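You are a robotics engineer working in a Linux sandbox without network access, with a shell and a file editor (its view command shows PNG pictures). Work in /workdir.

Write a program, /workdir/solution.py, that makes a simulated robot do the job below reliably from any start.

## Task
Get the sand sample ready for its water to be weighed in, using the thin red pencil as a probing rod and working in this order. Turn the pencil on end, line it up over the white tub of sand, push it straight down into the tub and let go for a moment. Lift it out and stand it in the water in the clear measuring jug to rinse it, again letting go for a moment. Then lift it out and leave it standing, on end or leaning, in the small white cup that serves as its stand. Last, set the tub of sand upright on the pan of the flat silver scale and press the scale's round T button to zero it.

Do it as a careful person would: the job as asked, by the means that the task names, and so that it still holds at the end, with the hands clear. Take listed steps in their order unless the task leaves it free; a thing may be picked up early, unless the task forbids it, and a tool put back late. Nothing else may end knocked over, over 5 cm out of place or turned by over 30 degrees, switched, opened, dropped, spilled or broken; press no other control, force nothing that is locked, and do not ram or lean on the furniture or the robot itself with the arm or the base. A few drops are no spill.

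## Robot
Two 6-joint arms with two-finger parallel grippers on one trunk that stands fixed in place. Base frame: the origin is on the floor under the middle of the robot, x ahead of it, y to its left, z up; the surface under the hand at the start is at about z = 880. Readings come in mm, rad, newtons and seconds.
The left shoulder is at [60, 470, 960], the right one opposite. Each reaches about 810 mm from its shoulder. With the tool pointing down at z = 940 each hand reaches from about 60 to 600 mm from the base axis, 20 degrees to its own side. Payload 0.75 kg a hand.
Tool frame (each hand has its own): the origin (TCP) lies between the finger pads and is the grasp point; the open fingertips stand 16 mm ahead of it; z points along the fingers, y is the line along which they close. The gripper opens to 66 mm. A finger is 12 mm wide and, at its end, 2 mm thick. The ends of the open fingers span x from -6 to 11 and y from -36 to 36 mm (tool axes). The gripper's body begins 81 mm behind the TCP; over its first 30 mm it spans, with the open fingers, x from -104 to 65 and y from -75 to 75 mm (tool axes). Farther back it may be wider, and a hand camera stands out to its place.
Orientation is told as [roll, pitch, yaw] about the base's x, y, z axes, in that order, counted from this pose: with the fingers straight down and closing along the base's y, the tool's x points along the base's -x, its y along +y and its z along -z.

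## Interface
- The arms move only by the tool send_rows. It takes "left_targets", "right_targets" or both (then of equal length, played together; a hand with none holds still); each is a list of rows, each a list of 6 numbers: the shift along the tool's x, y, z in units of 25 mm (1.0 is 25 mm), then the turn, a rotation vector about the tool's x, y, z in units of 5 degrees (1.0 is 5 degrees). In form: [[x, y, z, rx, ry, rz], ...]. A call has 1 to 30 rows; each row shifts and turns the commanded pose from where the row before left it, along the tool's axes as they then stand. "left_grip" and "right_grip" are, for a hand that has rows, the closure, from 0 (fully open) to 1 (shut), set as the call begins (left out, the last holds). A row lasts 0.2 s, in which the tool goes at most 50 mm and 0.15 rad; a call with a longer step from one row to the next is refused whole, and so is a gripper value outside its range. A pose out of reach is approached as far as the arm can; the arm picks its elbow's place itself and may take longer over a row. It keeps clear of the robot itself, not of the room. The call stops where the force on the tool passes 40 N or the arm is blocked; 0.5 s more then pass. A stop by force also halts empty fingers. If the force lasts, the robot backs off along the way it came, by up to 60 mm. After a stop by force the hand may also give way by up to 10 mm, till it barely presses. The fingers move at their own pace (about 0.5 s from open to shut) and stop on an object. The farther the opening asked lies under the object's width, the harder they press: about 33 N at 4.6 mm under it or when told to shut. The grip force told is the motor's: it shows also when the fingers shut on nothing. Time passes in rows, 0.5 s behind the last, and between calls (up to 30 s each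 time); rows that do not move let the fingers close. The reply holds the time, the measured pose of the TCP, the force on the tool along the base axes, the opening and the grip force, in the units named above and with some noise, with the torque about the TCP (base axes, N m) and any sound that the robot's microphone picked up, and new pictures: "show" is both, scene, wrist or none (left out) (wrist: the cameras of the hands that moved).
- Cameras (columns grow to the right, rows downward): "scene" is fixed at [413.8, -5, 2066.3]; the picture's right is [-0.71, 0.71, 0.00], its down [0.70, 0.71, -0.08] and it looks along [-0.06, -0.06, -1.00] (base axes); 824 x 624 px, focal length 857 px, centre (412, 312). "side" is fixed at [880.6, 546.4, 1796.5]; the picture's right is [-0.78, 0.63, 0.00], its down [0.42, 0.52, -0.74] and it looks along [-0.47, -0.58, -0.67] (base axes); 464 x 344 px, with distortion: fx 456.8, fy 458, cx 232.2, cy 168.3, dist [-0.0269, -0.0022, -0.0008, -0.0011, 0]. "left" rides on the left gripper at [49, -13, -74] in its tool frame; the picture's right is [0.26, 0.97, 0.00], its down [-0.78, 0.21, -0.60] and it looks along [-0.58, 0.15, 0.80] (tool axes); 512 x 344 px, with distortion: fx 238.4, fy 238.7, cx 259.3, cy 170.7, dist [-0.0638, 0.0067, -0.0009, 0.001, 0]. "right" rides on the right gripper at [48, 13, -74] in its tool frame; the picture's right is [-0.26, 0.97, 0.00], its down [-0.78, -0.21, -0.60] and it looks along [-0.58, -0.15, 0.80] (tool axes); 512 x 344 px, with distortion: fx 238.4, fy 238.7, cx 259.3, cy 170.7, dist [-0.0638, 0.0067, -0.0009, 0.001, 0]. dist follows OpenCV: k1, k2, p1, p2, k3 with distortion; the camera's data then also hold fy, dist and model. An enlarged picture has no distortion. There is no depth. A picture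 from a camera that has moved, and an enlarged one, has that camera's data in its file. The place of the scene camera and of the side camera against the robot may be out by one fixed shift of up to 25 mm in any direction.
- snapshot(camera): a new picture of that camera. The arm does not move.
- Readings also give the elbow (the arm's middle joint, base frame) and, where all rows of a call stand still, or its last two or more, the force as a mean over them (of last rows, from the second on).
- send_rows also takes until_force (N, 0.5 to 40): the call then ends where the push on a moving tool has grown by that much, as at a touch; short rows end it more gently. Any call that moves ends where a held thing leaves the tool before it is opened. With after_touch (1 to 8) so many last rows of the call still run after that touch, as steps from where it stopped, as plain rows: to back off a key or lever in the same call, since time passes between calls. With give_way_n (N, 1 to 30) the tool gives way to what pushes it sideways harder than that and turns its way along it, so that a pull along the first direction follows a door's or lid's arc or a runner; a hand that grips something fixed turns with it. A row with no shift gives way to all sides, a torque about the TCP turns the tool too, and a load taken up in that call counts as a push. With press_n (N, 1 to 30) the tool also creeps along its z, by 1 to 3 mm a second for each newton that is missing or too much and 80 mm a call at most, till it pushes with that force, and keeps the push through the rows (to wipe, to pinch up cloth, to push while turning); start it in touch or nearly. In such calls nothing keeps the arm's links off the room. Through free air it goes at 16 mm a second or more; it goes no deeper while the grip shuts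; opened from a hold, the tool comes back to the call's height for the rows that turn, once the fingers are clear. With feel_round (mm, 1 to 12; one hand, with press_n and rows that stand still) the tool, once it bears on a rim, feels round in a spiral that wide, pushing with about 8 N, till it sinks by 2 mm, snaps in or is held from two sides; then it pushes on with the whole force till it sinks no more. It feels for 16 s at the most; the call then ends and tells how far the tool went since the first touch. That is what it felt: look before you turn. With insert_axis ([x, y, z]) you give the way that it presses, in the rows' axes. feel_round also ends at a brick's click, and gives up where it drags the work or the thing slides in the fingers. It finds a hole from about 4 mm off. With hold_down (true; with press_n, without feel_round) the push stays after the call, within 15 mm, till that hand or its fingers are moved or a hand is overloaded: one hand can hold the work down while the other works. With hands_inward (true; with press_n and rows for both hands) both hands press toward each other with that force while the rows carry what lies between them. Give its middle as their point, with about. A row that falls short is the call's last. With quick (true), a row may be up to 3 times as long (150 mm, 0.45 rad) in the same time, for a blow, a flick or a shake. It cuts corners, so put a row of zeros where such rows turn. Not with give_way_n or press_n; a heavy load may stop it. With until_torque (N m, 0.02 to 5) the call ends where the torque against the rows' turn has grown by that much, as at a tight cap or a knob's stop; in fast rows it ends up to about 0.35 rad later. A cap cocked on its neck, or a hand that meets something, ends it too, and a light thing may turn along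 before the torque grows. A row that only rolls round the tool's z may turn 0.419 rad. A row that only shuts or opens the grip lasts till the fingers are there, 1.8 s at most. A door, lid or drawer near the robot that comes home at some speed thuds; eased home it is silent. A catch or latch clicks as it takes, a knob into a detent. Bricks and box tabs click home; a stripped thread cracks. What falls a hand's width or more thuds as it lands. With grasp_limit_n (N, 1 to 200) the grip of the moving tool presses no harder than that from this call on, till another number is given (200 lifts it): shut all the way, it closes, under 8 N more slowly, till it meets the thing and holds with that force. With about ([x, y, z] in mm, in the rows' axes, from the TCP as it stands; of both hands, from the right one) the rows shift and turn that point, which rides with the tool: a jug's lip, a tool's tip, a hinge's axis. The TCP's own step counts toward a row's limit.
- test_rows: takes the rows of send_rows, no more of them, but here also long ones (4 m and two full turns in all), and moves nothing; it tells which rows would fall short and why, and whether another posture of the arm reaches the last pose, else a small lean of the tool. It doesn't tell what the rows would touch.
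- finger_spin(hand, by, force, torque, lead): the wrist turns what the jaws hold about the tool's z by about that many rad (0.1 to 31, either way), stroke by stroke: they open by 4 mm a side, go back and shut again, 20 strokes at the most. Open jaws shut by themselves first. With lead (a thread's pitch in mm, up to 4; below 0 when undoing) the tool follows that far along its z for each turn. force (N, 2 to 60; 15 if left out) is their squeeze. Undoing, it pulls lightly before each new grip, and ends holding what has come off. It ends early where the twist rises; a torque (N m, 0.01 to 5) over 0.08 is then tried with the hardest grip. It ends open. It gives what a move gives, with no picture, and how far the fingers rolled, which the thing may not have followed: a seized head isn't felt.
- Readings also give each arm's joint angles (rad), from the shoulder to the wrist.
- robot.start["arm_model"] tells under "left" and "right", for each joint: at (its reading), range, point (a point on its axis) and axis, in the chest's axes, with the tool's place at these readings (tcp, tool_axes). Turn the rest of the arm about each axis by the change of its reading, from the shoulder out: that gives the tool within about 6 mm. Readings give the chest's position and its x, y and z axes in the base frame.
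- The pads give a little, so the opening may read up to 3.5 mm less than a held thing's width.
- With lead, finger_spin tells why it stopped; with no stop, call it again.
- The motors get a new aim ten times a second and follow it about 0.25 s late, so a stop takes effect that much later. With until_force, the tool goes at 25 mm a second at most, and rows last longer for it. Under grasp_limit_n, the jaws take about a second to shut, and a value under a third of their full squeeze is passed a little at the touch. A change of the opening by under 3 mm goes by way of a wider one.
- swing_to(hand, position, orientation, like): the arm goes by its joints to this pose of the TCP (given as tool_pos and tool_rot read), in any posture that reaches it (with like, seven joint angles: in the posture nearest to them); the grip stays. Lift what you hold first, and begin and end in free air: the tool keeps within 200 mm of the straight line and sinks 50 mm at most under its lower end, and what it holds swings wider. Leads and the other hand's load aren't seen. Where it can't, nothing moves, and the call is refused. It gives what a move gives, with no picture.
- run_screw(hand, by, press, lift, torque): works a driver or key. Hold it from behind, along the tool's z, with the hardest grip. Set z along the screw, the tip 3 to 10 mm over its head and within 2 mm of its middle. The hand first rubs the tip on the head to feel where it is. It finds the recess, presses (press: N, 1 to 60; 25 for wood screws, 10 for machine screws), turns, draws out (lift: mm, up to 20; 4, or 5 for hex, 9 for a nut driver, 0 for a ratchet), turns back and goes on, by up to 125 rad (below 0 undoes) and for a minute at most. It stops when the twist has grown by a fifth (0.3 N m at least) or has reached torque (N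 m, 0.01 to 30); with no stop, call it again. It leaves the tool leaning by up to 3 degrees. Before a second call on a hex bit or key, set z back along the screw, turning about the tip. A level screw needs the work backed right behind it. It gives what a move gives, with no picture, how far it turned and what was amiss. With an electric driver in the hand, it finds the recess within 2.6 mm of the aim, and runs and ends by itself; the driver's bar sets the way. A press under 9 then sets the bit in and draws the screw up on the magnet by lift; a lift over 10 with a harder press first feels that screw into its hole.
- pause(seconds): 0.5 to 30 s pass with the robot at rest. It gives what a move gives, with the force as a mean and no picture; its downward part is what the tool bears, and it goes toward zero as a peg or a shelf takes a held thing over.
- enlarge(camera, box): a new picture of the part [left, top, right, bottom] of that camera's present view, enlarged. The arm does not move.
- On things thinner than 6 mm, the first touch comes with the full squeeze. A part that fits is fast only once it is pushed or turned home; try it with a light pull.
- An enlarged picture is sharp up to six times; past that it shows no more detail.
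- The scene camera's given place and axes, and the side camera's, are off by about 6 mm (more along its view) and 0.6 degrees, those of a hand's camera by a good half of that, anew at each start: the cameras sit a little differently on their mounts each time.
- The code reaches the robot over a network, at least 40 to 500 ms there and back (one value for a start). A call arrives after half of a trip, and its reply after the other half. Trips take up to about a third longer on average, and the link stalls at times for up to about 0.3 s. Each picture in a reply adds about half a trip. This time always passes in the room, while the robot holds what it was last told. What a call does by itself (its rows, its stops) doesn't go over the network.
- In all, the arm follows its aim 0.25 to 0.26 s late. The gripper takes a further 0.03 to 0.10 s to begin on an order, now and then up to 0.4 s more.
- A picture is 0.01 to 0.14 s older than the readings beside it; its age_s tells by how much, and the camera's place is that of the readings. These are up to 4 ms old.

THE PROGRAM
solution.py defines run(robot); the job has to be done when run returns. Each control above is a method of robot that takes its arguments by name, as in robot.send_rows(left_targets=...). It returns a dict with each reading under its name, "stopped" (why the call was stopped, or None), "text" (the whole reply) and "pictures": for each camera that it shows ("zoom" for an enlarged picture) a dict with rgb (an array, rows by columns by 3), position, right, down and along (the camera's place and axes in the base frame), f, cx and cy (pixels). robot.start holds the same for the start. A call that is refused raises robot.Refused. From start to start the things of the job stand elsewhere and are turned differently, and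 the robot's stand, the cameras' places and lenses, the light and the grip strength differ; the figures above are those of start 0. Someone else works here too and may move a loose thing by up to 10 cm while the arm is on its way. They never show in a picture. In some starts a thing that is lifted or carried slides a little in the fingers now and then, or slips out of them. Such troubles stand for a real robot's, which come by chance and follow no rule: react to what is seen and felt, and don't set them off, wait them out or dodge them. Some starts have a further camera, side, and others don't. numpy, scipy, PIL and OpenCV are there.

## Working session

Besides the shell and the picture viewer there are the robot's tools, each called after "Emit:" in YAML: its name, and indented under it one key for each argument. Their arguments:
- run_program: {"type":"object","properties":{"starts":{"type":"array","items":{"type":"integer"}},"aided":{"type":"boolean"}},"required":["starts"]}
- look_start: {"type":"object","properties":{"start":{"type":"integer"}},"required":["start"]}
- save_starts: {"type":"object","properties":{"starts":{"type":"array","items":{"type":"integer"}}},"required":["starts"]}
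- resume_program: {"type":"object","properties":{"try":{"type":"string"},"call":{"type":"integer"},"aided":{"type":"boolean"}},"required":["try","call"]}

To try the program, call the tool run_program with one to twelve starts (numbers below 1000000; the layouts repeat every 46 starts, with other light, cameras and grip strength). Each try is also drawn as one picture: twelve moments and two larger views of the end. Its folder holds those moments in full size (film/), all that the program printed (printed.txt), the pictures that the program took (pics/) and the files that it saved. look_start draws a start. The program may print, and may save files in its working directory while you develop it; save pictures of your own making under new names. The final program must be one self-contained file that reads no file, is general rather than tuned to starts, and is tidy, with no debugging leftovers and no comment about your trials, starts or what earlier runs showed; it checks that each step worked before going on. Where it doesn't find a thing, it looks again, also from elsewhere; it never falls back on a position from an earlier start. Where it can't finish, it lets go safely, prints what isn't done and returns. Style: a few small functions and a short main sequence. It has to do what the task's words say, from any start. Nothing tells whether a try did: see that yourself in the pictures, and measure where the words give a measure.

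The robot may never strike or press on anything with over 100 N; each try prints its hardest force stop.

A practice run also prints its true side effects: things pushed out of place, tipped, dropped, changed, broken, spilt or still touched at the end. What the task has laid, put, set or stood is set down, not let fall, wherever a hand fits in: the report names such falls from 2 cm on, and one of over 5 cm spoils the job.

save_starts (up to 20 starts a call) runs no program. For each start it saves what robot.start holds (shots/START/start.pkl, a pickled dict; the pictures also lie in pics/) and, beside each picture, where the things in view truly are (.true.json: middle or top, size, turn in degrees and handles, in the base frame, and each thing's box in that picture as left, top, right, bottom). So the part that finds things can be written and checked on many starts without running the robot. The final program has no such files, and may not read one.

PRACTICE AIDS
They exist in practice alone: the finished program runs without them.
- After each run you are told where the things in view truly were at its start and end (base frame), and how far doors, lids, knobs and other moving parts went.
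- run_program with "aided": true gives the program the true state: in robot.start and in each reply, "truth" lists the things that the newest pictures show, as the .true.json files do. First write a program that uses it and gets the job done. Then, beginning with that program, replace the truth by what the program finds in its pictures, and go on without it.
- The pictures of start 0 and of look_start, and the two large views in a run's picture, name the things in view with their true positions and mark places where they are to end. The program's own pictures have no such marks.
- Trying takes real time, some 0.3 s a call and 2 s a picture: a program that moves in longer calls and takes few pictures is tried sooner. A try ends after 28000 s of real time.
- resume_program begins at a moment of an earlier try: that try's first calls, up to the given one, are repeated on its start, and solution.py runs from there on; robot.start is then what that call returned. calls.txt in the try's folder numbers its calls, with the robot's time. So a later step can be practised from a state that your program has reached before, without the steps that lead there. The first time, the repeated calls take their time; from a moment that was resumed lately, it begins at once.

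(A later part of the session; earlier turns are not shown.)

```bash
cd /workdir; ls; ls src dev runs | head -120; wc -l src/*.py
```

```text
__pycache__
build.sh
dev
pics
runs
shots
solution.py
src
start0
dev:
a.png
b.png
base.py
common.py
exp1.py
exp2.py
exp3.py
exp4.py
exp5.py
exp6.py
fingers.py
grid.py
j1.py
j2.py
j3.py
l3.py
l4.py
l5.py
l6.py
lag.py
learn.py
learn2.py
loc.py
loc0.py
loc2.py
log.py
lst.py
m1.png
m2.png
mont.py
o1.py
o1a.txt
o1b.txt
o2.py
o3.py
o4.py
o5.py
o6.py
o7.py
o8.py
off.npy
off3.npy
offline.py
show.py
sil.py
src_ctx4
state.pkl
sum.py
t1.py
t2.py
t3.py
tail0.py

runs:
004_start1
005_start1
005_start47
005_start93
006_start1
007_start23
007_start7
008_start1
009_start1
010_start1
011_start1
012_start1
013_start1
014_start1
015_start1
015_start47
015_start93
016_start47
017_start47
018_start47
019_start47
020_start47
021_start1
021_start2
021_start30
021_start9
022_start2
023_start10
023_start11
023_start12
023_start3
023_start4
023_start5
023_start6
023_start8
024_start11
025_start13
025_start14
025_start15
025_start16
025_start17
025_start18
025_start19
025_start20
025_start21
025_start22

src:
1_head.py
2_vision.py
2b_scene.py
3_arm.py
4_plan.py
5_job.py
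  105 src/1_head.py
   83 src/2_vision.py
  272 src/2b_scene.py
  207 src/3_arm.py
  184 src/4_plan.py
  233 src/5_job.py
 1084 total
```

```bash
cd /workdir; cat src/1_head.py src/2_vision.py
```

```text
"""Probe the sand with the pencil, rinse it, stand it in its cup, then put the tub on the scale and zero it.

Lengths are in mm, angles in degrees, poses are 4 x 4 matrices. All places are told in the overhead
camera's frame; each hand finds itself in that frame by matching the grain of the bench.
"""
import itertools
from collections import namedtuple
from contextlib import suppress
from functools import cached_property

import cv2
import numpy as np
from scipy.optimize import least_squares
from scipy.spatial.transform import Rotation

BENCH, PAN = 880.0, 898.0
PENCIL = 168.0                      # from the middle of its rounded foot to the end of the eraser
FOOT = 887.0                        # the height of that middle on the floor of a vessel
Thing = namedtuple("Thing", "name radius rim")
VESSELS = TUB, JUG, CUP = Thing("tub", 60, 965), Thing("jug", 60, 1025), Thing("cup", 33, 965)
SCALE = Thing("scale", 100, PAN)
X, Y, Z = np.eye(3)
RANDOM = np.random.default_rng(0)


class Trouble(Exception):
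    """A step did not work out."""


# ---------------------------------------------------------------- geometry

def length(v):
    return np.linalg.norm(v, axis=-1)


def unit(v):
    return v / length(v)[..., None]


def bearing(v):
    return np.degrees(np.arctan2(v[..., 1], v[..., 0]))


def move(v):
    poses = np.tile(np.eye(4), np.shape(v)[:-1] + (1, 1))
    poses[..., :3, 3] = v
    return poses


def turn(axis, angle=1.0):
    v = np.asarray(angle, float)[..., None] * axis
    poses = move(0 * v)
    poses[..., :3, :3] = Rotation.from_rotvec(v.reshape(-1, 3), degrees=True).as_matrix().reshape(v.shape + (3,))
    return poses


def origin(pose):
    return pose[..., :3, 3]


def placed(pose, points):
    """Points that are given in the pose's axes, in the outer frame."""
    return points @ np.swapaxes(pose[..., :3, :3], -1, -2) + origin(pose)[..., None, :]


def twist(a, b):
    """The rotation vector from pose a to pose b, in a's axes."""
    m = np.swapaxes(a[..., :3, :3], -1, -2) @ b[..., :3, :3]
    return Rotation.from_matrix(m.reshape(-1, 3, 3)).as_rotvec(degrees=True).reshape(m.shape[:-1])


def blend(a, b, share):
    return move(share * (origin(b) - origin(a))) @ a @ turn(twist(a, b), share)


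def steps(a, b, mm, degrees):
    count = int(max(length(origin(b) - origin(a)) / mm, length(twist(a, b)) / degrees)) + 1
    return [blend(a, b, (i + 1) / count) for i in range(count)]


def pointing(start, end, side):
    """Poses at start whose z points to end, with their x toward side."""
    z = unit(end - start)
    y = unit(np.cross(z, side))
    poses = move(start)
    poses[..., :3, :3] = np.stack([np.cross(y, z), y, z], -1)
    return poses


def tipped(poses, pivot, toward, angle):
    """The poses tilted about the pivot, so that their top goes toward a direction."""
    return move(pivot) @ turn(unit(np.cross(Z, toward)), angle) @ move(-pivot) @ poses


def search(score, start, spread, rounds=14, count=400):
    """Cross-entropy search for the values with the highest score."""
    best, cover = np.array(start, float), np.diag(np.square(spread, dtype=float))
    for _ in range(rounds):
        trials = np.vstack([best, RANDOM.multivariate_normal(best, cover, count)])
        scores = score(trials)
        leaders = trials[np.argsort(-scores)[:count // 12]]
        best, cover = leaders[0], 0.2 * cover + np.cov(leaders.T)
    return best, scores.max()


# ---------------------------------------------------------------- cameras

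class View:
    """A picture with its camera."""

    def __init__(self, picture):
        self.rgb, self.dist = picture["rgb"], picture.get("dist", np.zeros(5))
        self.focal = np.array([picture["f"], picture.get("fy", picture["f"])])
        self.centre = np.array([picture["cx"], picture["cy"]])
        self.pose = move(picture["position"])
        self.pose[:3, :3] = Rotation.from_matrix(np.array([picture[k] for k in ("right", "down", "along")]).T).as_matrix()

    def pixels(self, points):
        p = (points - origin(self.pose)) @ self.pose[:3, :3]
        x, y = np.moveaxis(p[..., :2] / np.maximum(p[..., 2:], 1), -1, 0)
        k1, k2, p1, p2, k3 = self.dist
        r = np.minimum(x * x + y * y, 3)
        gain = 1 + r * (k1 + r * (k2 + r * k3)) + 2 * p1 * y + 2 * p2 * x
        return np.stack([x * gain + p2 * r, y * gain + p1 * r], -1) * self.focal + self.centre

    @cached_property
    def edges(self):
        """The edges' direction as a doubled angle; faint edges count nearly as much as strong ones."""
        smooth = blur(np.log(self.rgb + 10.0), 0.7)
        slope = (cv2.Sobel(smooth, -1, 1, 0) + 1j * cv2.Sobel(smooth, -1, 0, 1)) / 8
        field = (slope ** 2).mean(-1) / ((abs(slope) ** 2).mean(-1) + 0.02 ** 2)
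        return np.dstack([field.real, field.imag])

    @cached_property
    def redness(self):
        red, green, blue = np.moveaxis(np.float32(self.rgb), -1, 0)
        return blur((red - 2 * green + blue) / (red + green + blue + 60), 0.7)


def sample(image, pixels):
    u = np.clip(pixels.reshape(-1, *pixels.shape[-2:]) - 0.5, -1e4, 1e4).astype(np.float32)
    values = [cv2.remap(image, u[i:i + 30000], None, cv2.INTER_LINEAR) for i in range(0, len(u), 30000)]
    return np.concatenate(values).reshape(pixels.shape[:-1] + image.shape[2:])


def blur(image, sigma):
    return cv2.GaussianBlur(np.float32(image), (0, 0), sigma)


def brightness(rgb):
    return np.log(rgb.mean(-1, dtype=np.float32) + 10)


def grid(xs, ys, z):
    return np.stack(np.broadcast_arrays(*np.meshgrid(xs, ys), z), -1).astype(float)


def strokes(corners, count):
    """Short strokes spread evenly along a line through the corners."""
    corners = np.array(corners, float)
    run = np.r_[0, np.cumsum(length(np.diff(corners, axis=0)))]
    at = (np.arange(count) + 0.5) * run[-1] / count + [[-0.5], [0.5]]
    return np.stack([np.interp(at, run, axis) for axis in corners.T], -1)


def circle(radius, z, count=36):
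    return strokes(origin(turn(Z, np.arange(361)) @ move([radius, 0, z])), count)


def box(x0, x1, y0, y1, z, count):
    return strokes([[x0, y0, z], [x1, y0, z], [x1, y1, z], [x0, y1, z], [x0, y0, z]], count)


def edge_match(views, outline, sigma):
    """A score for poses: how well the outline's strokes lie on edges of the views."""
    fields = [blur(view.edges, sigma) for view in views]

    def score(poses):
        total = 0
        for view, field in zip(views, fields):
            a, b = (view.pixels(placed(poses, ends)) for ends in outline)
            (x, y), seen = np.moveaxis(b - a, -1, 0), sample(field, (a + b) / 2)
            total += (((y * y - x * x) * seen[..., 0] - 2 * x * y * seen[..., 1]) / (x * x + y * y + 1e-9)).mean(-1)
        return total / len(views)

    return score
```

```bash
cd /workdir; cat src/2b_scene.py
```

```text
# ---------------------------------------------------------------- finding the hands

PLANE = grid(np.arange(130, 920), np.arange(-520, 560), BENCH)
FINGERTIPS = np.array([[[15.1, -40.7, -8.3], [7.9, -34.7, 17.7], [-1.6, -32.7, 17.7], [-0.6, -32.7, -2.3]],
                       [[16.1, 33.3, -8.3], [7.9, 33.3, 17.7], [-1.6, 33.3, 17.7], [-6.9, 33.3, -2.3]]])


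def grain(view):
    """The fine pattern of the bench as seen from straight above, and where it is bare wood."""
    top = sample(view.rgb, view.pixels(PLANE))
    red, green, blue = np.moveaxis(top + 1.0, -1, 0)
    bare = cv2.erode(np.float32((red > 0.95 * blue) & (red < 1.35 * green) & (green > 60)), np.ones((5, 5)))
    fine, coarse = (blur(brightness(top) * bare, sigma) / (blur(bare, sigma) + 1e-4) for sigma in (1.2, 5))
    return np.clip((fine - coarse) * bare, -0.06, 0.06), bare


def match_grain(view, known, reach, half):
    """Points of the bench where the view shows them, and where they are in the known pattern."""
    pattern, bare = grain(view)
    near = length(PLANE - origin(view.pose)) < 560
    pairs = []
    for i, j in itertools.product(*(range(70, size - 70, half) for size in bare.shape)):
        patch, around = (np.s_[i - r:i + r, j - r:j + r] for r in (half, half + reach))
        if near[i, j] and bare[patch].mean() > 0.7:
            fit = cv2.matchTemplate(known[around], pattern[patch], cv2.TM_CCOEFF_NORMED)
            _, best, _, (x, y) = cv2.minMaxLoc(fit)
            if best > 0.4 and 0 < min(x, y) and max(x, y) < 2 * reach:
                peak = [(a - c) / (a - 2 * b + c) / 2 for a, b, c in (fit[y, x - 1:x + 2], fit[y - 1:y + 2, x])]
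                pairs.append([PLANE[i, j], PLANE[i, j] + [x - reach + peak[0], y - reach + peak[1], 0]])
    return np.reshape(pairs, (-1, 2, 3)).swapaxes(0, 1)


def mount_camera(views, camera, mirror):
    """The true place of a hand's camera on the tool, from the outline of the open fingers in its views."""
    def contrast(errors):
        corners = views[0].pixels(placed(hand @ move(-errors[:, None]), FINGERTIPS * [1, mirror, 1]))
        edges = np.diff(corners, axis=2)
        out = 1.5 * mirror * edges[..., ::-1] * [[[1, -1]], [[-1, 1]]] / length(edges)[..., None]
        on = corners[:, :, :-1] + np.multiply.outer(np.linspace(0.1, 0.9, 6), edges)
        return sum(np.tanh(sample(image, on + out) - sample(image, on - out)).mean((0, 2, 3)) for image in images)

    hand, images = views[0].pose @ np.linalg.inv(camera), [blur(brightness(view.rgb), 1) for view in views]
    return move(search(contrast, np.zeros(3), [3, 3, 4], count=800)[0]) @ camera


# ---------------------------------------------------------------- finding the things

BUTTON = np.array([-105, -65, 901.])
DISPLAY = grid(np.arange(-119, -91, 0.5), np.arange(-31, 31, 0.5), PAN)
SPOUT = strokes([[x, y, JUG.rim] for x, y in ((-46, -38), (-68, -9.5), (-71, 0), (-68, 9.5), (-46, 38))], 15)
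HANDLE_AND_SPOUT = np.hstack([SPOUT] + [strokes([[62, y, 1020], [87, y, 1017]], 6) for y in (-9.5, 9.5)])
OUTLINES = {
    SCALE: np.hstack([box(-132.6, 96.2, -98.7, 98.7, PAN, 40), box(-117, -93, -30, 30, PAN, 12),
                      circle(9, 0, 8) + BUTTON]),
    TUB: np.hstack([circle(59, 964), circle(51, 898, 24)]),
    CUP: np.hstack([circle(32.5, 964), circle(26, 883, 24)]),
    JUG: np.hstack([circle(59, 1025), circle(50, 932, 24), circle(41, 898, 16), circle(48, 880, 16)]),
}
# Where the pencil's red ends: a point (toward the camera, sideways, along), the way out of the red, a weight.
RED_EDGES = np.array([[0, 3.7 * side, along, 0, side, 0, 1] for side in (-1, 1)
                      for along in (*range(16, 146, 11), 162, 166)]
                     + [[3.5, 0, 10, 0, 0, -1, 2], [3.5, 0, 146, 0, 0, 1, 3], [3.5, 0, 159, 0, 0, -1, 3],
                        [-3, 0, 169, -0.5, 0, 0.9, 3]])


def fit_outline(views, thing, places, lift=0):
    """The best pose and its score, searching from the likeliest of the places (x, y, heading)."""
    def poses(v):
        return move(v * [1, 1, 0] + lift * Z) @ turn(Z, v[..., 2])

    coarse, fine = (edge_match(views, OUTLINES[thing], sigma) for sigma in (3, 1))
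    ranks = np.argsort(-np.concatenate([coarse(poses(part)) for part in np.array_split(places, len(places) // 4000 + 1)]))
    fits = [search(lambda v: fine(poses(v)), places[i], [3, 3, 3 * (thing is SCALE)], 10, 150) for i in ranks[:8]]
    values, score = max(fits, key=lambda fit: fit[1])
    return poses(values), score


def around(pose, reach):
    """Places (x, y, heading) on a grid round the pose."""
    offsets = np.arange(-reach, reach + 1, 4)
    return grid(pose[0, 3] + offsets, pose[1, 3] + offsets, bearing(pose[:3, 0])).reshape(-1, 3)


def find_mixer(view):
    """Tubes round the mixer, from the near corner of its green foot, if that is in the picture."""
    red, green, blue = np.moveaxis(np.float32(sample(view.rgb, view.pixels(PLANE + 20 * Z))), -1, 0)
    foot = PLANE[cv2.erode(np.uint8((green > 1.2 * red + 8) & (green > blue)), np.ones((9, 9))) > 0]
    foot = foot[foot[:, 1] > 100]
    return [[foot[:, 0].min() + x, foot[:, 1].min() + 120, -99, 110, BENCH, 1300] for x in (130, 260) if len(foot)]


def display(view, scale):
    return blur(sample(brightness(view.rgb), view.pixels(placed(scale, DISPLAY))), 1.5)


def pencil_match(views, ends, step):
    """How well pencils, given by their foot and a second point, fit the red in the views."""
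    total = 0
    for view in views:
        poses = pointing(ends[:, 0], ends[:, 1], origin(view.pose) - ends[:, 0])
        inside, outside = (sample(view.redness, view.pixels(placed(poses, RED_EDGES[:, :3] + way * RED_EDGES[:, 3:6])))
                           for way in (-step, step))
        total += np.tanh((inside - outside) / (0.5 * abs(inside) + 0.08)) @ RED_EDGES[:, 6]
    return total / RED_EDGES[:, 6].sum() / len(views)


def fit_pencil(views, guesses, spread, doubt, axes=np.eye(4)):
    """The pencil's foot and a second point of it, in these axes, and the score of the fit."""
    def score(step):
        return lambda v: pencil_match(views, placed(axes, v.reshape(-1, 2, 3)), step) - doubt(v.reshape(-1, 2, 3))

    guesses = guesses.reshape(-1, 6)
    rough = [search(score(3.7), guesses[i], spread, 6) for i in np.argsort(-score(3.7)(guesses))[:5]]
    values, best = search(score(1.8), max(rough, key=lambda fit: fit[1])[0], np.minimum(spread, 2), 16)
    return values.reshape(2, 3), best


def fit_held(views, tool, hold):
    """How the pencil now sits in the fingers. It lies between the pads, and most likely as it did before."""
    def doubt(ends):
        top = ends[:, 0] + 150 * unit(ends[:, 1] - ends[:, 0])
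        slid, swung = top - known[1], ends[:, 0] - top - known[0] + known[1]
        change = np.log1p((length(slid) / 4) ** 2) + np.log1p((length(swung) / 8) ** 2)
        return 0.02 * change + (top[:, 1] / 15) ** 2 + (swung[:, 1] / 35) ** 2

    known = placed(np.linalg.inv(hold), np.outer([0, 150], Z)) * [1, 0, 1]
    guesses = known + RANDOM.normal(size=(4000, 2, 3)) * [[50, 0, 50], [5, 0, 5]] * RANDOM.random((4000, 1, 1))
    along = unit(guesses[:, 1] - guesses[:, 0])
    guesses[:, 1] -= along * RANDOM.normal(size=(4000, 1)) * RANDOM.random((4000, 1)) * 12
    guesses[:, 0] = guesses[:, 1] - 150 * along
    ends, score = fit_pencil(views, guesses, [4, 2, 4, 2, 1, 2], doubt, tool)
    if score < 0.1:
        raise Trouble("the pencil is not to be seen in the hand")
    return np.linalg.inv(pointing(*ends, hold[0, :3]))


class Bench:
    """What is known of the bench: its pattern, where the things stand, and where the pencil is."""

    def __init__(self, robot):
        self.robot, self.sunk, self.things, self.mixer = robot, 0.0, {}, []
        self.pencil, self.pencil_in, self.pencil_views, self.stood_in = None, None, [], None

    def learn(self):
        """Take in the bench's pattern and the scale's zero. The scale's size tells the camera's true height."""
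        view = self.overview()
        match, scale = edge_match([view], OUTLINES[SCALE], 1), self.find(SCALE, [view], [])
        error, _ = search(lambda v: match(move(v[:, :3]) @ scale @ turn(Z, v[:, 3])), np.zeros(4), [3, 3, 12, .5], 20)
        self.zero = display(view, move(error[:3]) @ scale @ turn(Z, error[3]))[10:-10, 10:-10]
        self.sunk, view.pose = self.sunk + error[2], move(-error[2] * Z) @ view.pose
        self.pattern, self.mixer = grain(view)[0], find_mixer(view)

    def zoom(self, pixel):
        """The quarter of the overhead picture round a pixel, at twice its sharpness."""
        plain = self.robot.start["pictures"]["scene"]["rgb"]
        size = np.array(plain.shape[1::-1]) // 2
        x, y = corner = np.int32(np.clip(pixel - size / 2, 0, size))
        reply = self.robot.enlarge(camera="scene", box=np.r_[corner, corner + size].tolist())
        view = View(reply["pictures"]["zoom"])
        gain = np.median((plain[y:y + size[1], x:x + size[0]] + 1.0) / (view.rgb[::2, ::2] + 1.0), (0, 1))
        view.rgb, view.pose = np.uint8(np.clip(view.rgb * gain, 0, 255)), move(-self.sunk * Z) @ view.pose
        return view

    def closeup(self, thing):
        return self.zoom(View(self.robot.start["pictures"]["scene"]).pixels(self.place(thing) + thing.rim * Z))

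    def overview(self):
        quarters = [[self.zoom(np.array([x, y])) for x in (0, 9999)] for y in (0, 9999)]
        view = quarters[0][0]
        view.rgb = np.vstack([np.hstack([quarter.rgb for quarter in row]) for row in quarters])
        return view

    def place(self, thing):
        return origin(self.things[thing])

    def fit(self, thing, views, places, others, lift=0):
        """The thing's best pose and its score, from those of the places where none of the others stands."""
        for other in set(others) - {thing, SCALE} if thing in VESSELS else ():
            places = places[length((places - self.place(other))[:, :2]) > 70]
        return fit_outline(views, thing, places, lift)

    def find(self, thing, views, others):
        headings = (-24, -12, 0, 12, 24) if thing is SCALE else (0,)
        places = np.vstack([grid(range(200, 820, 5), range(-360, 440, 5), h).reshape(-1, 3) for h in headings])
        pose, score = self.fit(thing, views, places, others)
        if score < 0.3 / len(views):
            raise Trouble(f"the {thing.name} is not to be seen")
        if thing is TUB and length(origin(pose) - self.place(SCALE)) < SCALE.radius:
            pose, _ = self.fit(TUB, views, around(pose, 4), others, PAN - BENCH)
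        if thing is JUG:
            pose = pose @ turn(Z, edge_match(views, HANDLE_AND_SPOUT, 1)(pose @ turn(Z, np.arange(360))).argmax())
        return pose

    def survey(self, views):
        for count, thing in enumerate(OUTLINES):
            self.things[thing] = self.find(thing, views, list(OUTLINES)[:count])

    def check(self, thing, views):
        """Refine a thing's place from near by; it must not have been moved."""
        known = self.things[thing]
        (pose, score), (_, elsewhere) = (self.fit(thing, views, around(known, reach), self.things, known[2, 3])
                                         for reach in (4, 120))
        if score < max(0.1, elsewhere / 1.25):
            raise Trouble(f"the {thing.name} is no longer where it was")
        self.things[thing] = pose

    def shows_zero(self, view):
        return cv2.matchTemplate(display(view, self.things[SCALE]), self.zero, cv2.TM_CCOEFF_NORMED).max() > 0.85

    def pencil_guesses(self, view, vessel):
        """Pencils that lean on the vessel's rim or, without a vessel, lie along the red on the bench."""
        if vessel:
            radii = np.column_stack([0.8 * np.sqrt(RANDOM.random(6000)), np.ones(6000)]) * (vessel.radius - 6)
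            ends = origin(turn(Z, RANDOM.uniform(0, 360, radii.shape)) @ move(radii[..., None] * X))
            return ends + self.place(vessel) + np.outer([FOOT, vessel.rim], Z)
        top = sample(view.redness, view.pixels(PLANE + 4 * Z))
        red = PLANE[blur(top, 1) - cv2.morphologyEx(top, cv2.MORPH_OPEN, np.ones((13, 13))) > 0.08] + 4 * Z
        a, b = RANDOM.choice(np.vstack([red, PLANE[::99, ::99].reshape(-1, 3) + 4 * Z]), (2, 20000))
        a, b = (end[abs(length(b - a) - 110) < 40] for end in (a, b))
        return placed(pointing((a + b) / 2, b, Z), np.outer([-80, 80], Z))

    def fit_resting(self, views, vessel, guesses=None):
        def off_rim(ends):
            gap = length((ends[:, 1] - self.place(vessel))[:, :2]) - vessel.radius + 6
            return (gap / 25) ** 2 + ((ends[:, 0, 2] - FOOT) / 25) ** 2

        def under_vessel(ends):
            points = np.linspace(ends[:, 0], ends[:, 1], 5)
            return sum((length((points - self.place(v))[..., :2]) < v.radius - 12).any(0) for v in VESSELS)

        if guesses is None:
            guesses = np.vstack([self.pencil_guesses(view, vessel) for view in views])
        return fit_pencil(views, guesses, [3, 3, bool(vessel), 3, 3, 0], off_rim if vessel else under_vessel)

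    def find_pencil(self, views, vessels):
        fits = {vessel: self.fit_resting(views, vessel) for vessel in vessels}
        vessel = max(fits, key=lambda vessel: fits[vessel][1])
        ends, _ = fits[vessel]
        if max(pencil_match([view], ends[None], 2.5)[0] for view in views) < (0.35 if vessel else 0.45):
            raise Trouble("the pencil is not to be seen")
        self.pencil, self.pencil_in, self.pencil_views = pointing(*ends, -Z), vessel, views

    def check_pencil(self, view):
        """Refine the pencil's pose by a new view from near by; it must not have been moved."""
        reach = (self.pencil_in.rim - self.pencil[2, 3]) / self.pencil[2, 2] if self.pencil_in else 160
        scatter = RANDOM.normal(size=(3000, 2, 3)) * RANDOM.random((3000, 2, 1)) * [10, 10, 0]
        guesses = placed(self.pencil, np.outer([0, reach], Z)) + scatter
        self.pencil_views = self.pencil_views + [view]
        ends, _ = self.fit_resting(self.pencil_views, self.pencil_in, guesses)
        elsewhere = ends if self.pencil_in else self.fit_resting([view], None)[0]
        here, there = pencil_match([view], np.array([ends, elsewhere]), 2.5)
        if here < max(0.15, there - 0.2):
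            raise Trouble("the pencil is no longer where it was")
        self.pencil = pointing(*ends, self.pencil[:3, 0])

    def obstacles(self, handled=(), carried=None):
        """Upright tubes (x, y, inner and outer radius, bottom, top); things not being handled get a margin."""
        tubes = list(self.mixer)
        for thing, pose in self.things.items():
            margin, (x, y, lift) = 0 if thing in handled else 4, origin(pose)
            if thing in VESSELS and thing is not carried:
                tubes.append([x, y, thing.radius - 3 - margin, thing.radius + margin, BENCH, thing.rim + lift + margin])
            if thing is JUG:
                tubes += [[x, y, -99, 13, BENCH, 1023] for x, y, _ in placed(pose, np.outer([-60, 73, 90], X))]
            if thing is SCALE and margin:
                corners = placed(pose, grid([-75, 40], [-42, 42], 0).reshape(-1, 3))
                tubes += [[x, y, -99, 72, BENCH, PAN + 3] for x, y, _ in corners]
        if self.pencil_in not in (None, *handled):
            tubes += [[x, y, -99, 14, BENCH, z + 10] for x, y, z in placed(self.pencil, np.outer([115, 140, 165], Z))]
        return tubes
```

```bash
cd /workdir; cat src/3_arm.py
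```

```text
# ---------------------------------------------------------------- arms

UPPER_ARM, FOREARM, HAND = 305.9, 300.0, 199.8
JOINT_RANGE = np.array([[-170, -170, 20, -172, 8, -172], [170, -10, 160, 172, 123, 172]])
LIKELY_ERRORS = np.array([25, 25, 8, 0.5, 0.5, 0.5, 0.6, 0.8, 0.8, 2, 1.5, 3])      # shift, turn, joint readings
PARKED = np.array([0., -105, 85, 0, 105, 0])
SIGHTINGS = np.array([[-35, -86, 67, 0, 109, -5], [-50, -90, 85, 45, 60, 110], [-15, -85, 80, -45, 65, -110]])
OPEN, AJAR = 66, 30


def forward(q):
    """The tool's pose from the shoulder, for these joint angles."""
    q = np.moveaxis(q, -1, 0)
    wrist = turn(Z, q[0]) @ turn(Y, q[1]) @ move(UPPER_ARM * X) @ turn(Y, q[2]) @ move(FOREARM * X)
    return wrist @ turn(X, q[3]) @ turn(Y, q[4]) @ turn(X, q[5]) @ turn(Y, 90) @ move(HAND * Z)


def inverse(pose):
    v = origin(pose @ move(-HAND * Z))
    span, rise = length(v), np.degrees(np.arctan2(v[..., 2], length(v[..., :2])))
    upper, fore = (np.degrees(np.arccos(np.clip((a * a + span ** 2 - b * b) / (2 * a * span), -1, 1)))
                   for a, b in ((UPPER_ARM, FOREARM), (FOREARM, UPPER_ARM)))
    m = turn(Y, rise - fore) @ turn(Z, -bearing(v)) @ pose @ turn(Y, -90)
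    wrist = np.degrees([np.arctan2(m[..., 1, 0], -m[..., 2, 0]), np.arccos(np.clip(m[..., 0, 0], -1, 1)),
                        np.arctan2(m[..., 0, 1], m[..., 0, 2])])
    return np.stack([bearing(v), -rise - upper, upper + fore, *wrist], -1)


def slack(q):
    """How far the joints are from their limits."""
    return np.minimum(q - JOINT_RANGE[0], JOINT_RANGE[1] - q).min(-1)


class Arm:
    """One arm. Its joints lag by their friction and its readings are off, and both are made up for here."""

    def __init__(self, robot, side):
        self.robot, self.side, self.reply = robot, side, robot.start
        self.shoulder = np.add(robot.start["arm_model"][side]["point"][1], robot.start["chest position"])
        self.camera = np.linalg.inv(self.reading) @ View(robot.start["pictures"][side]).pose
        self.errors, self.sights = np.zeros(12), []
        self.hold, self.load = None, np.zeros((0, 4))      # the tool in the held thing's axes, and that thing's body
        self.way_back = []                                 # the poses that lead back to where it was taken
        self.restart()

    def restart(self):
        self.command, self.q, self.resting = self.reading, self.angles, self.angles
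        self.way, self.trim = np.zeros(6), np.zeros(6)

    @property
    def reading(self):
        roll, pitch, yaw = np.degrees(self.reply[self.side + "_tool_rot"])
        return move(self.reply[self.side + "_tool_pos"]) @ turn(Z, yaw) @ turn(Y, pitch) @ turn(X, roll) @ turn(Y, 180)

    @property
    def angles(self):
        return inverse(move(-self.shoulder) @ self.reading)

    @property
    def width(self):
        return self.reply[self.side + "_gripper_width"]

    @property
    def pose(self):
        return self.pose_at(self.angles)

    @property
    def base(self):
        return move(self.shoulder + self.errors[:3]) @ turn(self.errors[3:6])

    @property
    def tubes(self):
        """The hand and the forearm as obstacles for the other arm."""
        wrist, elbow = origin(self.pose @ move(-HAND * Z)), self.reply[self.side + "_elbow"]
        points = np.vstack([np.linspace(origin(self.pose), wrist, 3), np.linspace(wrist, elbow, 3)[1:]])
        return [[x, y, -99, 80, z - 80, z + 80] for x, y, z in points]

    def pose_at(self, q):
        return self.base @ forward(q + self.errors[6:])

    def joints(self, pose):
        return inverse(np.linalg.inv(self.base) @ pose) - self.errors[6:]

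    def send(self, path, **options):
        rows = [[*origin(np.linalg.inv(a) @ b) / 25, *twist(a, b) / 5] for a, b in zip([self.command] + path, path)]
        for first in range(0, len(rows), 30):
            options[self.side + "_targets"] = np.array(rows[first:first + 30]).tolist()
            self.reply = self.robot.send_rows(**options)
            if self.reply["stopped"]:
                self.restart()
                raise Trouble(f"the {self.side} arm stopped: {self.reply['stopped']}")
        self.command = path[-1]

    def lead(self, q):
        """How far each joint's command must lie ahead for the joint to get to q."""
        dragged = np.clip(self.resting, q - 0.09, q + 0.09)
        self.way = np.where(dragged == self.resting, self.way, np.sign(dragged - self.resting))
        self.resting = dragged
        hand = origin(forward(q) @ move(-0.7 * HAND * Z))
        lever = (length(hand[:2]) + 0.5 * UPPER_ARM * np.cos(np.radians(q[1]))) / 500
        friction, sag = np.array([[.19, .49 + .56 * lever, .4, .25, .23, .2], [0, 1.3 * lever - .37, .05, 0, .2, 0]])
        return friction * self.way - sag + self.trim

    def follow(self, route):
        path = [self.command]
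        for self.q in route:
            path += steps(path[-1], move(self.shoulder) @ forward(self.q + self.lead(self.q)), 45, 8)
        self.send(path[1:])

    def line(self, goal, mm=12):
        route = self.joints(np.array(steps(self.pose_at(self.q), goal, mm, mm / 3)))
        if slack(route).min() < -2 or abs(np.diff(route, axis=0, prepend=[self.q])).max() > 30:
            raise Trouble(f"the {self.side} arm cannot reach there")
        self.follow(route)

    def travel(self, goal, obstacles):
        """Swing to the goal's joint angles, by the shortest of many bent routes that keeps clear."""
        if abs(goal - self.q).max() < 0.1:
            return
        share = np.linspace(0, 1, int(abs(goal - self.q).max() / 6) + 6)[1:, None]
        bends = RANDOM.normal(size=(120, 1, 6)) * [8, 12, 12, 8, 12, 8] * np.linspace(0, 2, 120)[:, None, None]
        routes = self.q + share * (goal - self.q) + np.sin(share * np.pi) * bends
        gaps = clearance(self.pose_at(routes), np.vstack([hand_body(self.width), self.load]), obstacles)
        cost = (np.maximum(30 - gaps, 0) ** 2).mean(1) + length(bends[:, 0]) + 1e3 * (slack(routes).min(1) < -2)
        self.follow(routes[cost.argmin()])

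    def settle(self, within=1.5):
        """Take out what error is left, in free air."""
        for _ in range(4):
            if length(origin(self.pose_at(self.q)) - origin(self.pose)) < within:
                break
            self.resting, error = self.angles, self.q - self.angles
            self.trim = np.clip(self.trim + 0.8 * error * (abs(error) > 0.06), -2, 2)
            self.follow([self.q])

    def ease(self):
        """Stop pressing on whatever the hand has met."""
        self.resting, self.way = self.angles, np.zeros(6)
        self.follow([self.angles])

    def grip(self, width, seconds=0.8):
        self.send([self.command] * round(seconds / 0.2), **{self.side + "_grip": 1 - width / OPEN})

    def take(self, thing, body, thickness):
        """Shut the fingers on a thing that has this pose and this body in its own axes."""
        self.grip(0)
        if not 1 < self.width < thickness:
            raise Trouble(f"the {self.side} hand shut to {self.width} mm")
        self.carry(np.linalg.inv(thing) @ self.pose, body)
        self.way_back = [self.pose]

    def carry(self, hold, body):
        self.hold, self.load = hold, held(hold, body)

    def lift(self, goal):
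        self.line(goal)
        self.way_back.insert(0, goal)

    def let_go(self, width=OPEN):
        self.hold, self.load = None, np.zeros((0, 4))
        self.grip(width, 0.6)

    def shot(self):
        self.send([self.command] * 2, show="wrist")
        return View(self.reply["pictures"][self.side]), self.angles

    def learn(self, bench, view, angles):
        """Fit the arm's errors to where this view, and those before it, show the pattern of the bench."""
        def misses(errors, scale):
            self.errors = errors
            seen = unit(placed(np.linalg.inv(self.pose_at(qs) @ self.camera), points))
            pixels = view.focal[0] * (seen - rays)
            damped = pixels / (1 + (length(pixels)[..., None] / scale) ** 2) ** 0.4
            return np.r_[(damped * 0.7 ** np.arange(len(qs)).clip(0, 3)[:, None, None]).ravel(), errors / LIKELY_ERRORS]

        earlier = self.sights
        for reach, half, scale in ((44, 24, 6), (12, 20, 2), (5, 16, 1)):
            view.pose = self.pose_at(angles) @ self.camera
            shown, known = match_grain(view, bench.pattern, reach, half)
            if len(known) > 25:
                some = np.linspace(0, len(known) - 1, 80).astype(int)
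                self.sights = [(angles, unit(placed(np.linalg.inv(view.pose), shown[some])), known[some])] + earlier
                qs, rays, points = map(np.array, zip(*self.sights))
                self.errors = least_squares(misses, self.errors, x_scale=LIKELY_ERRORS, args=[scale], max_nfev=15).x
        view.pose = self.pose_at(angles) @ self.camera
        return view

    def look(self, bench):
        return self.learn(bench, *self.shot())

    def sightings(self, bench):
        """Pictures of the bench from high up, in three postures."""
        mirror, shots = np.sign(self.shoulder[1]), []
        for q in SIGHTINGS * [mirror, 1, 1, mirror, 1, mirror]:
            self.travel(q, bench.obstacles())
            shots.append(self.shot())
        self.travel(PARKED, bench.obstacles())
        return shots

    def calibrate(self, bench):
        """Find the camera on the hand by the open fingers, and the hand in the room by the bench."""
        shots = self.sightings(bench)
        self.camera = mount_camera([view for view, _ in shots], self.camera, np.sign(self.shoulder[1]))
        for shot in shots:
            self.learn(bench, *shot)
```

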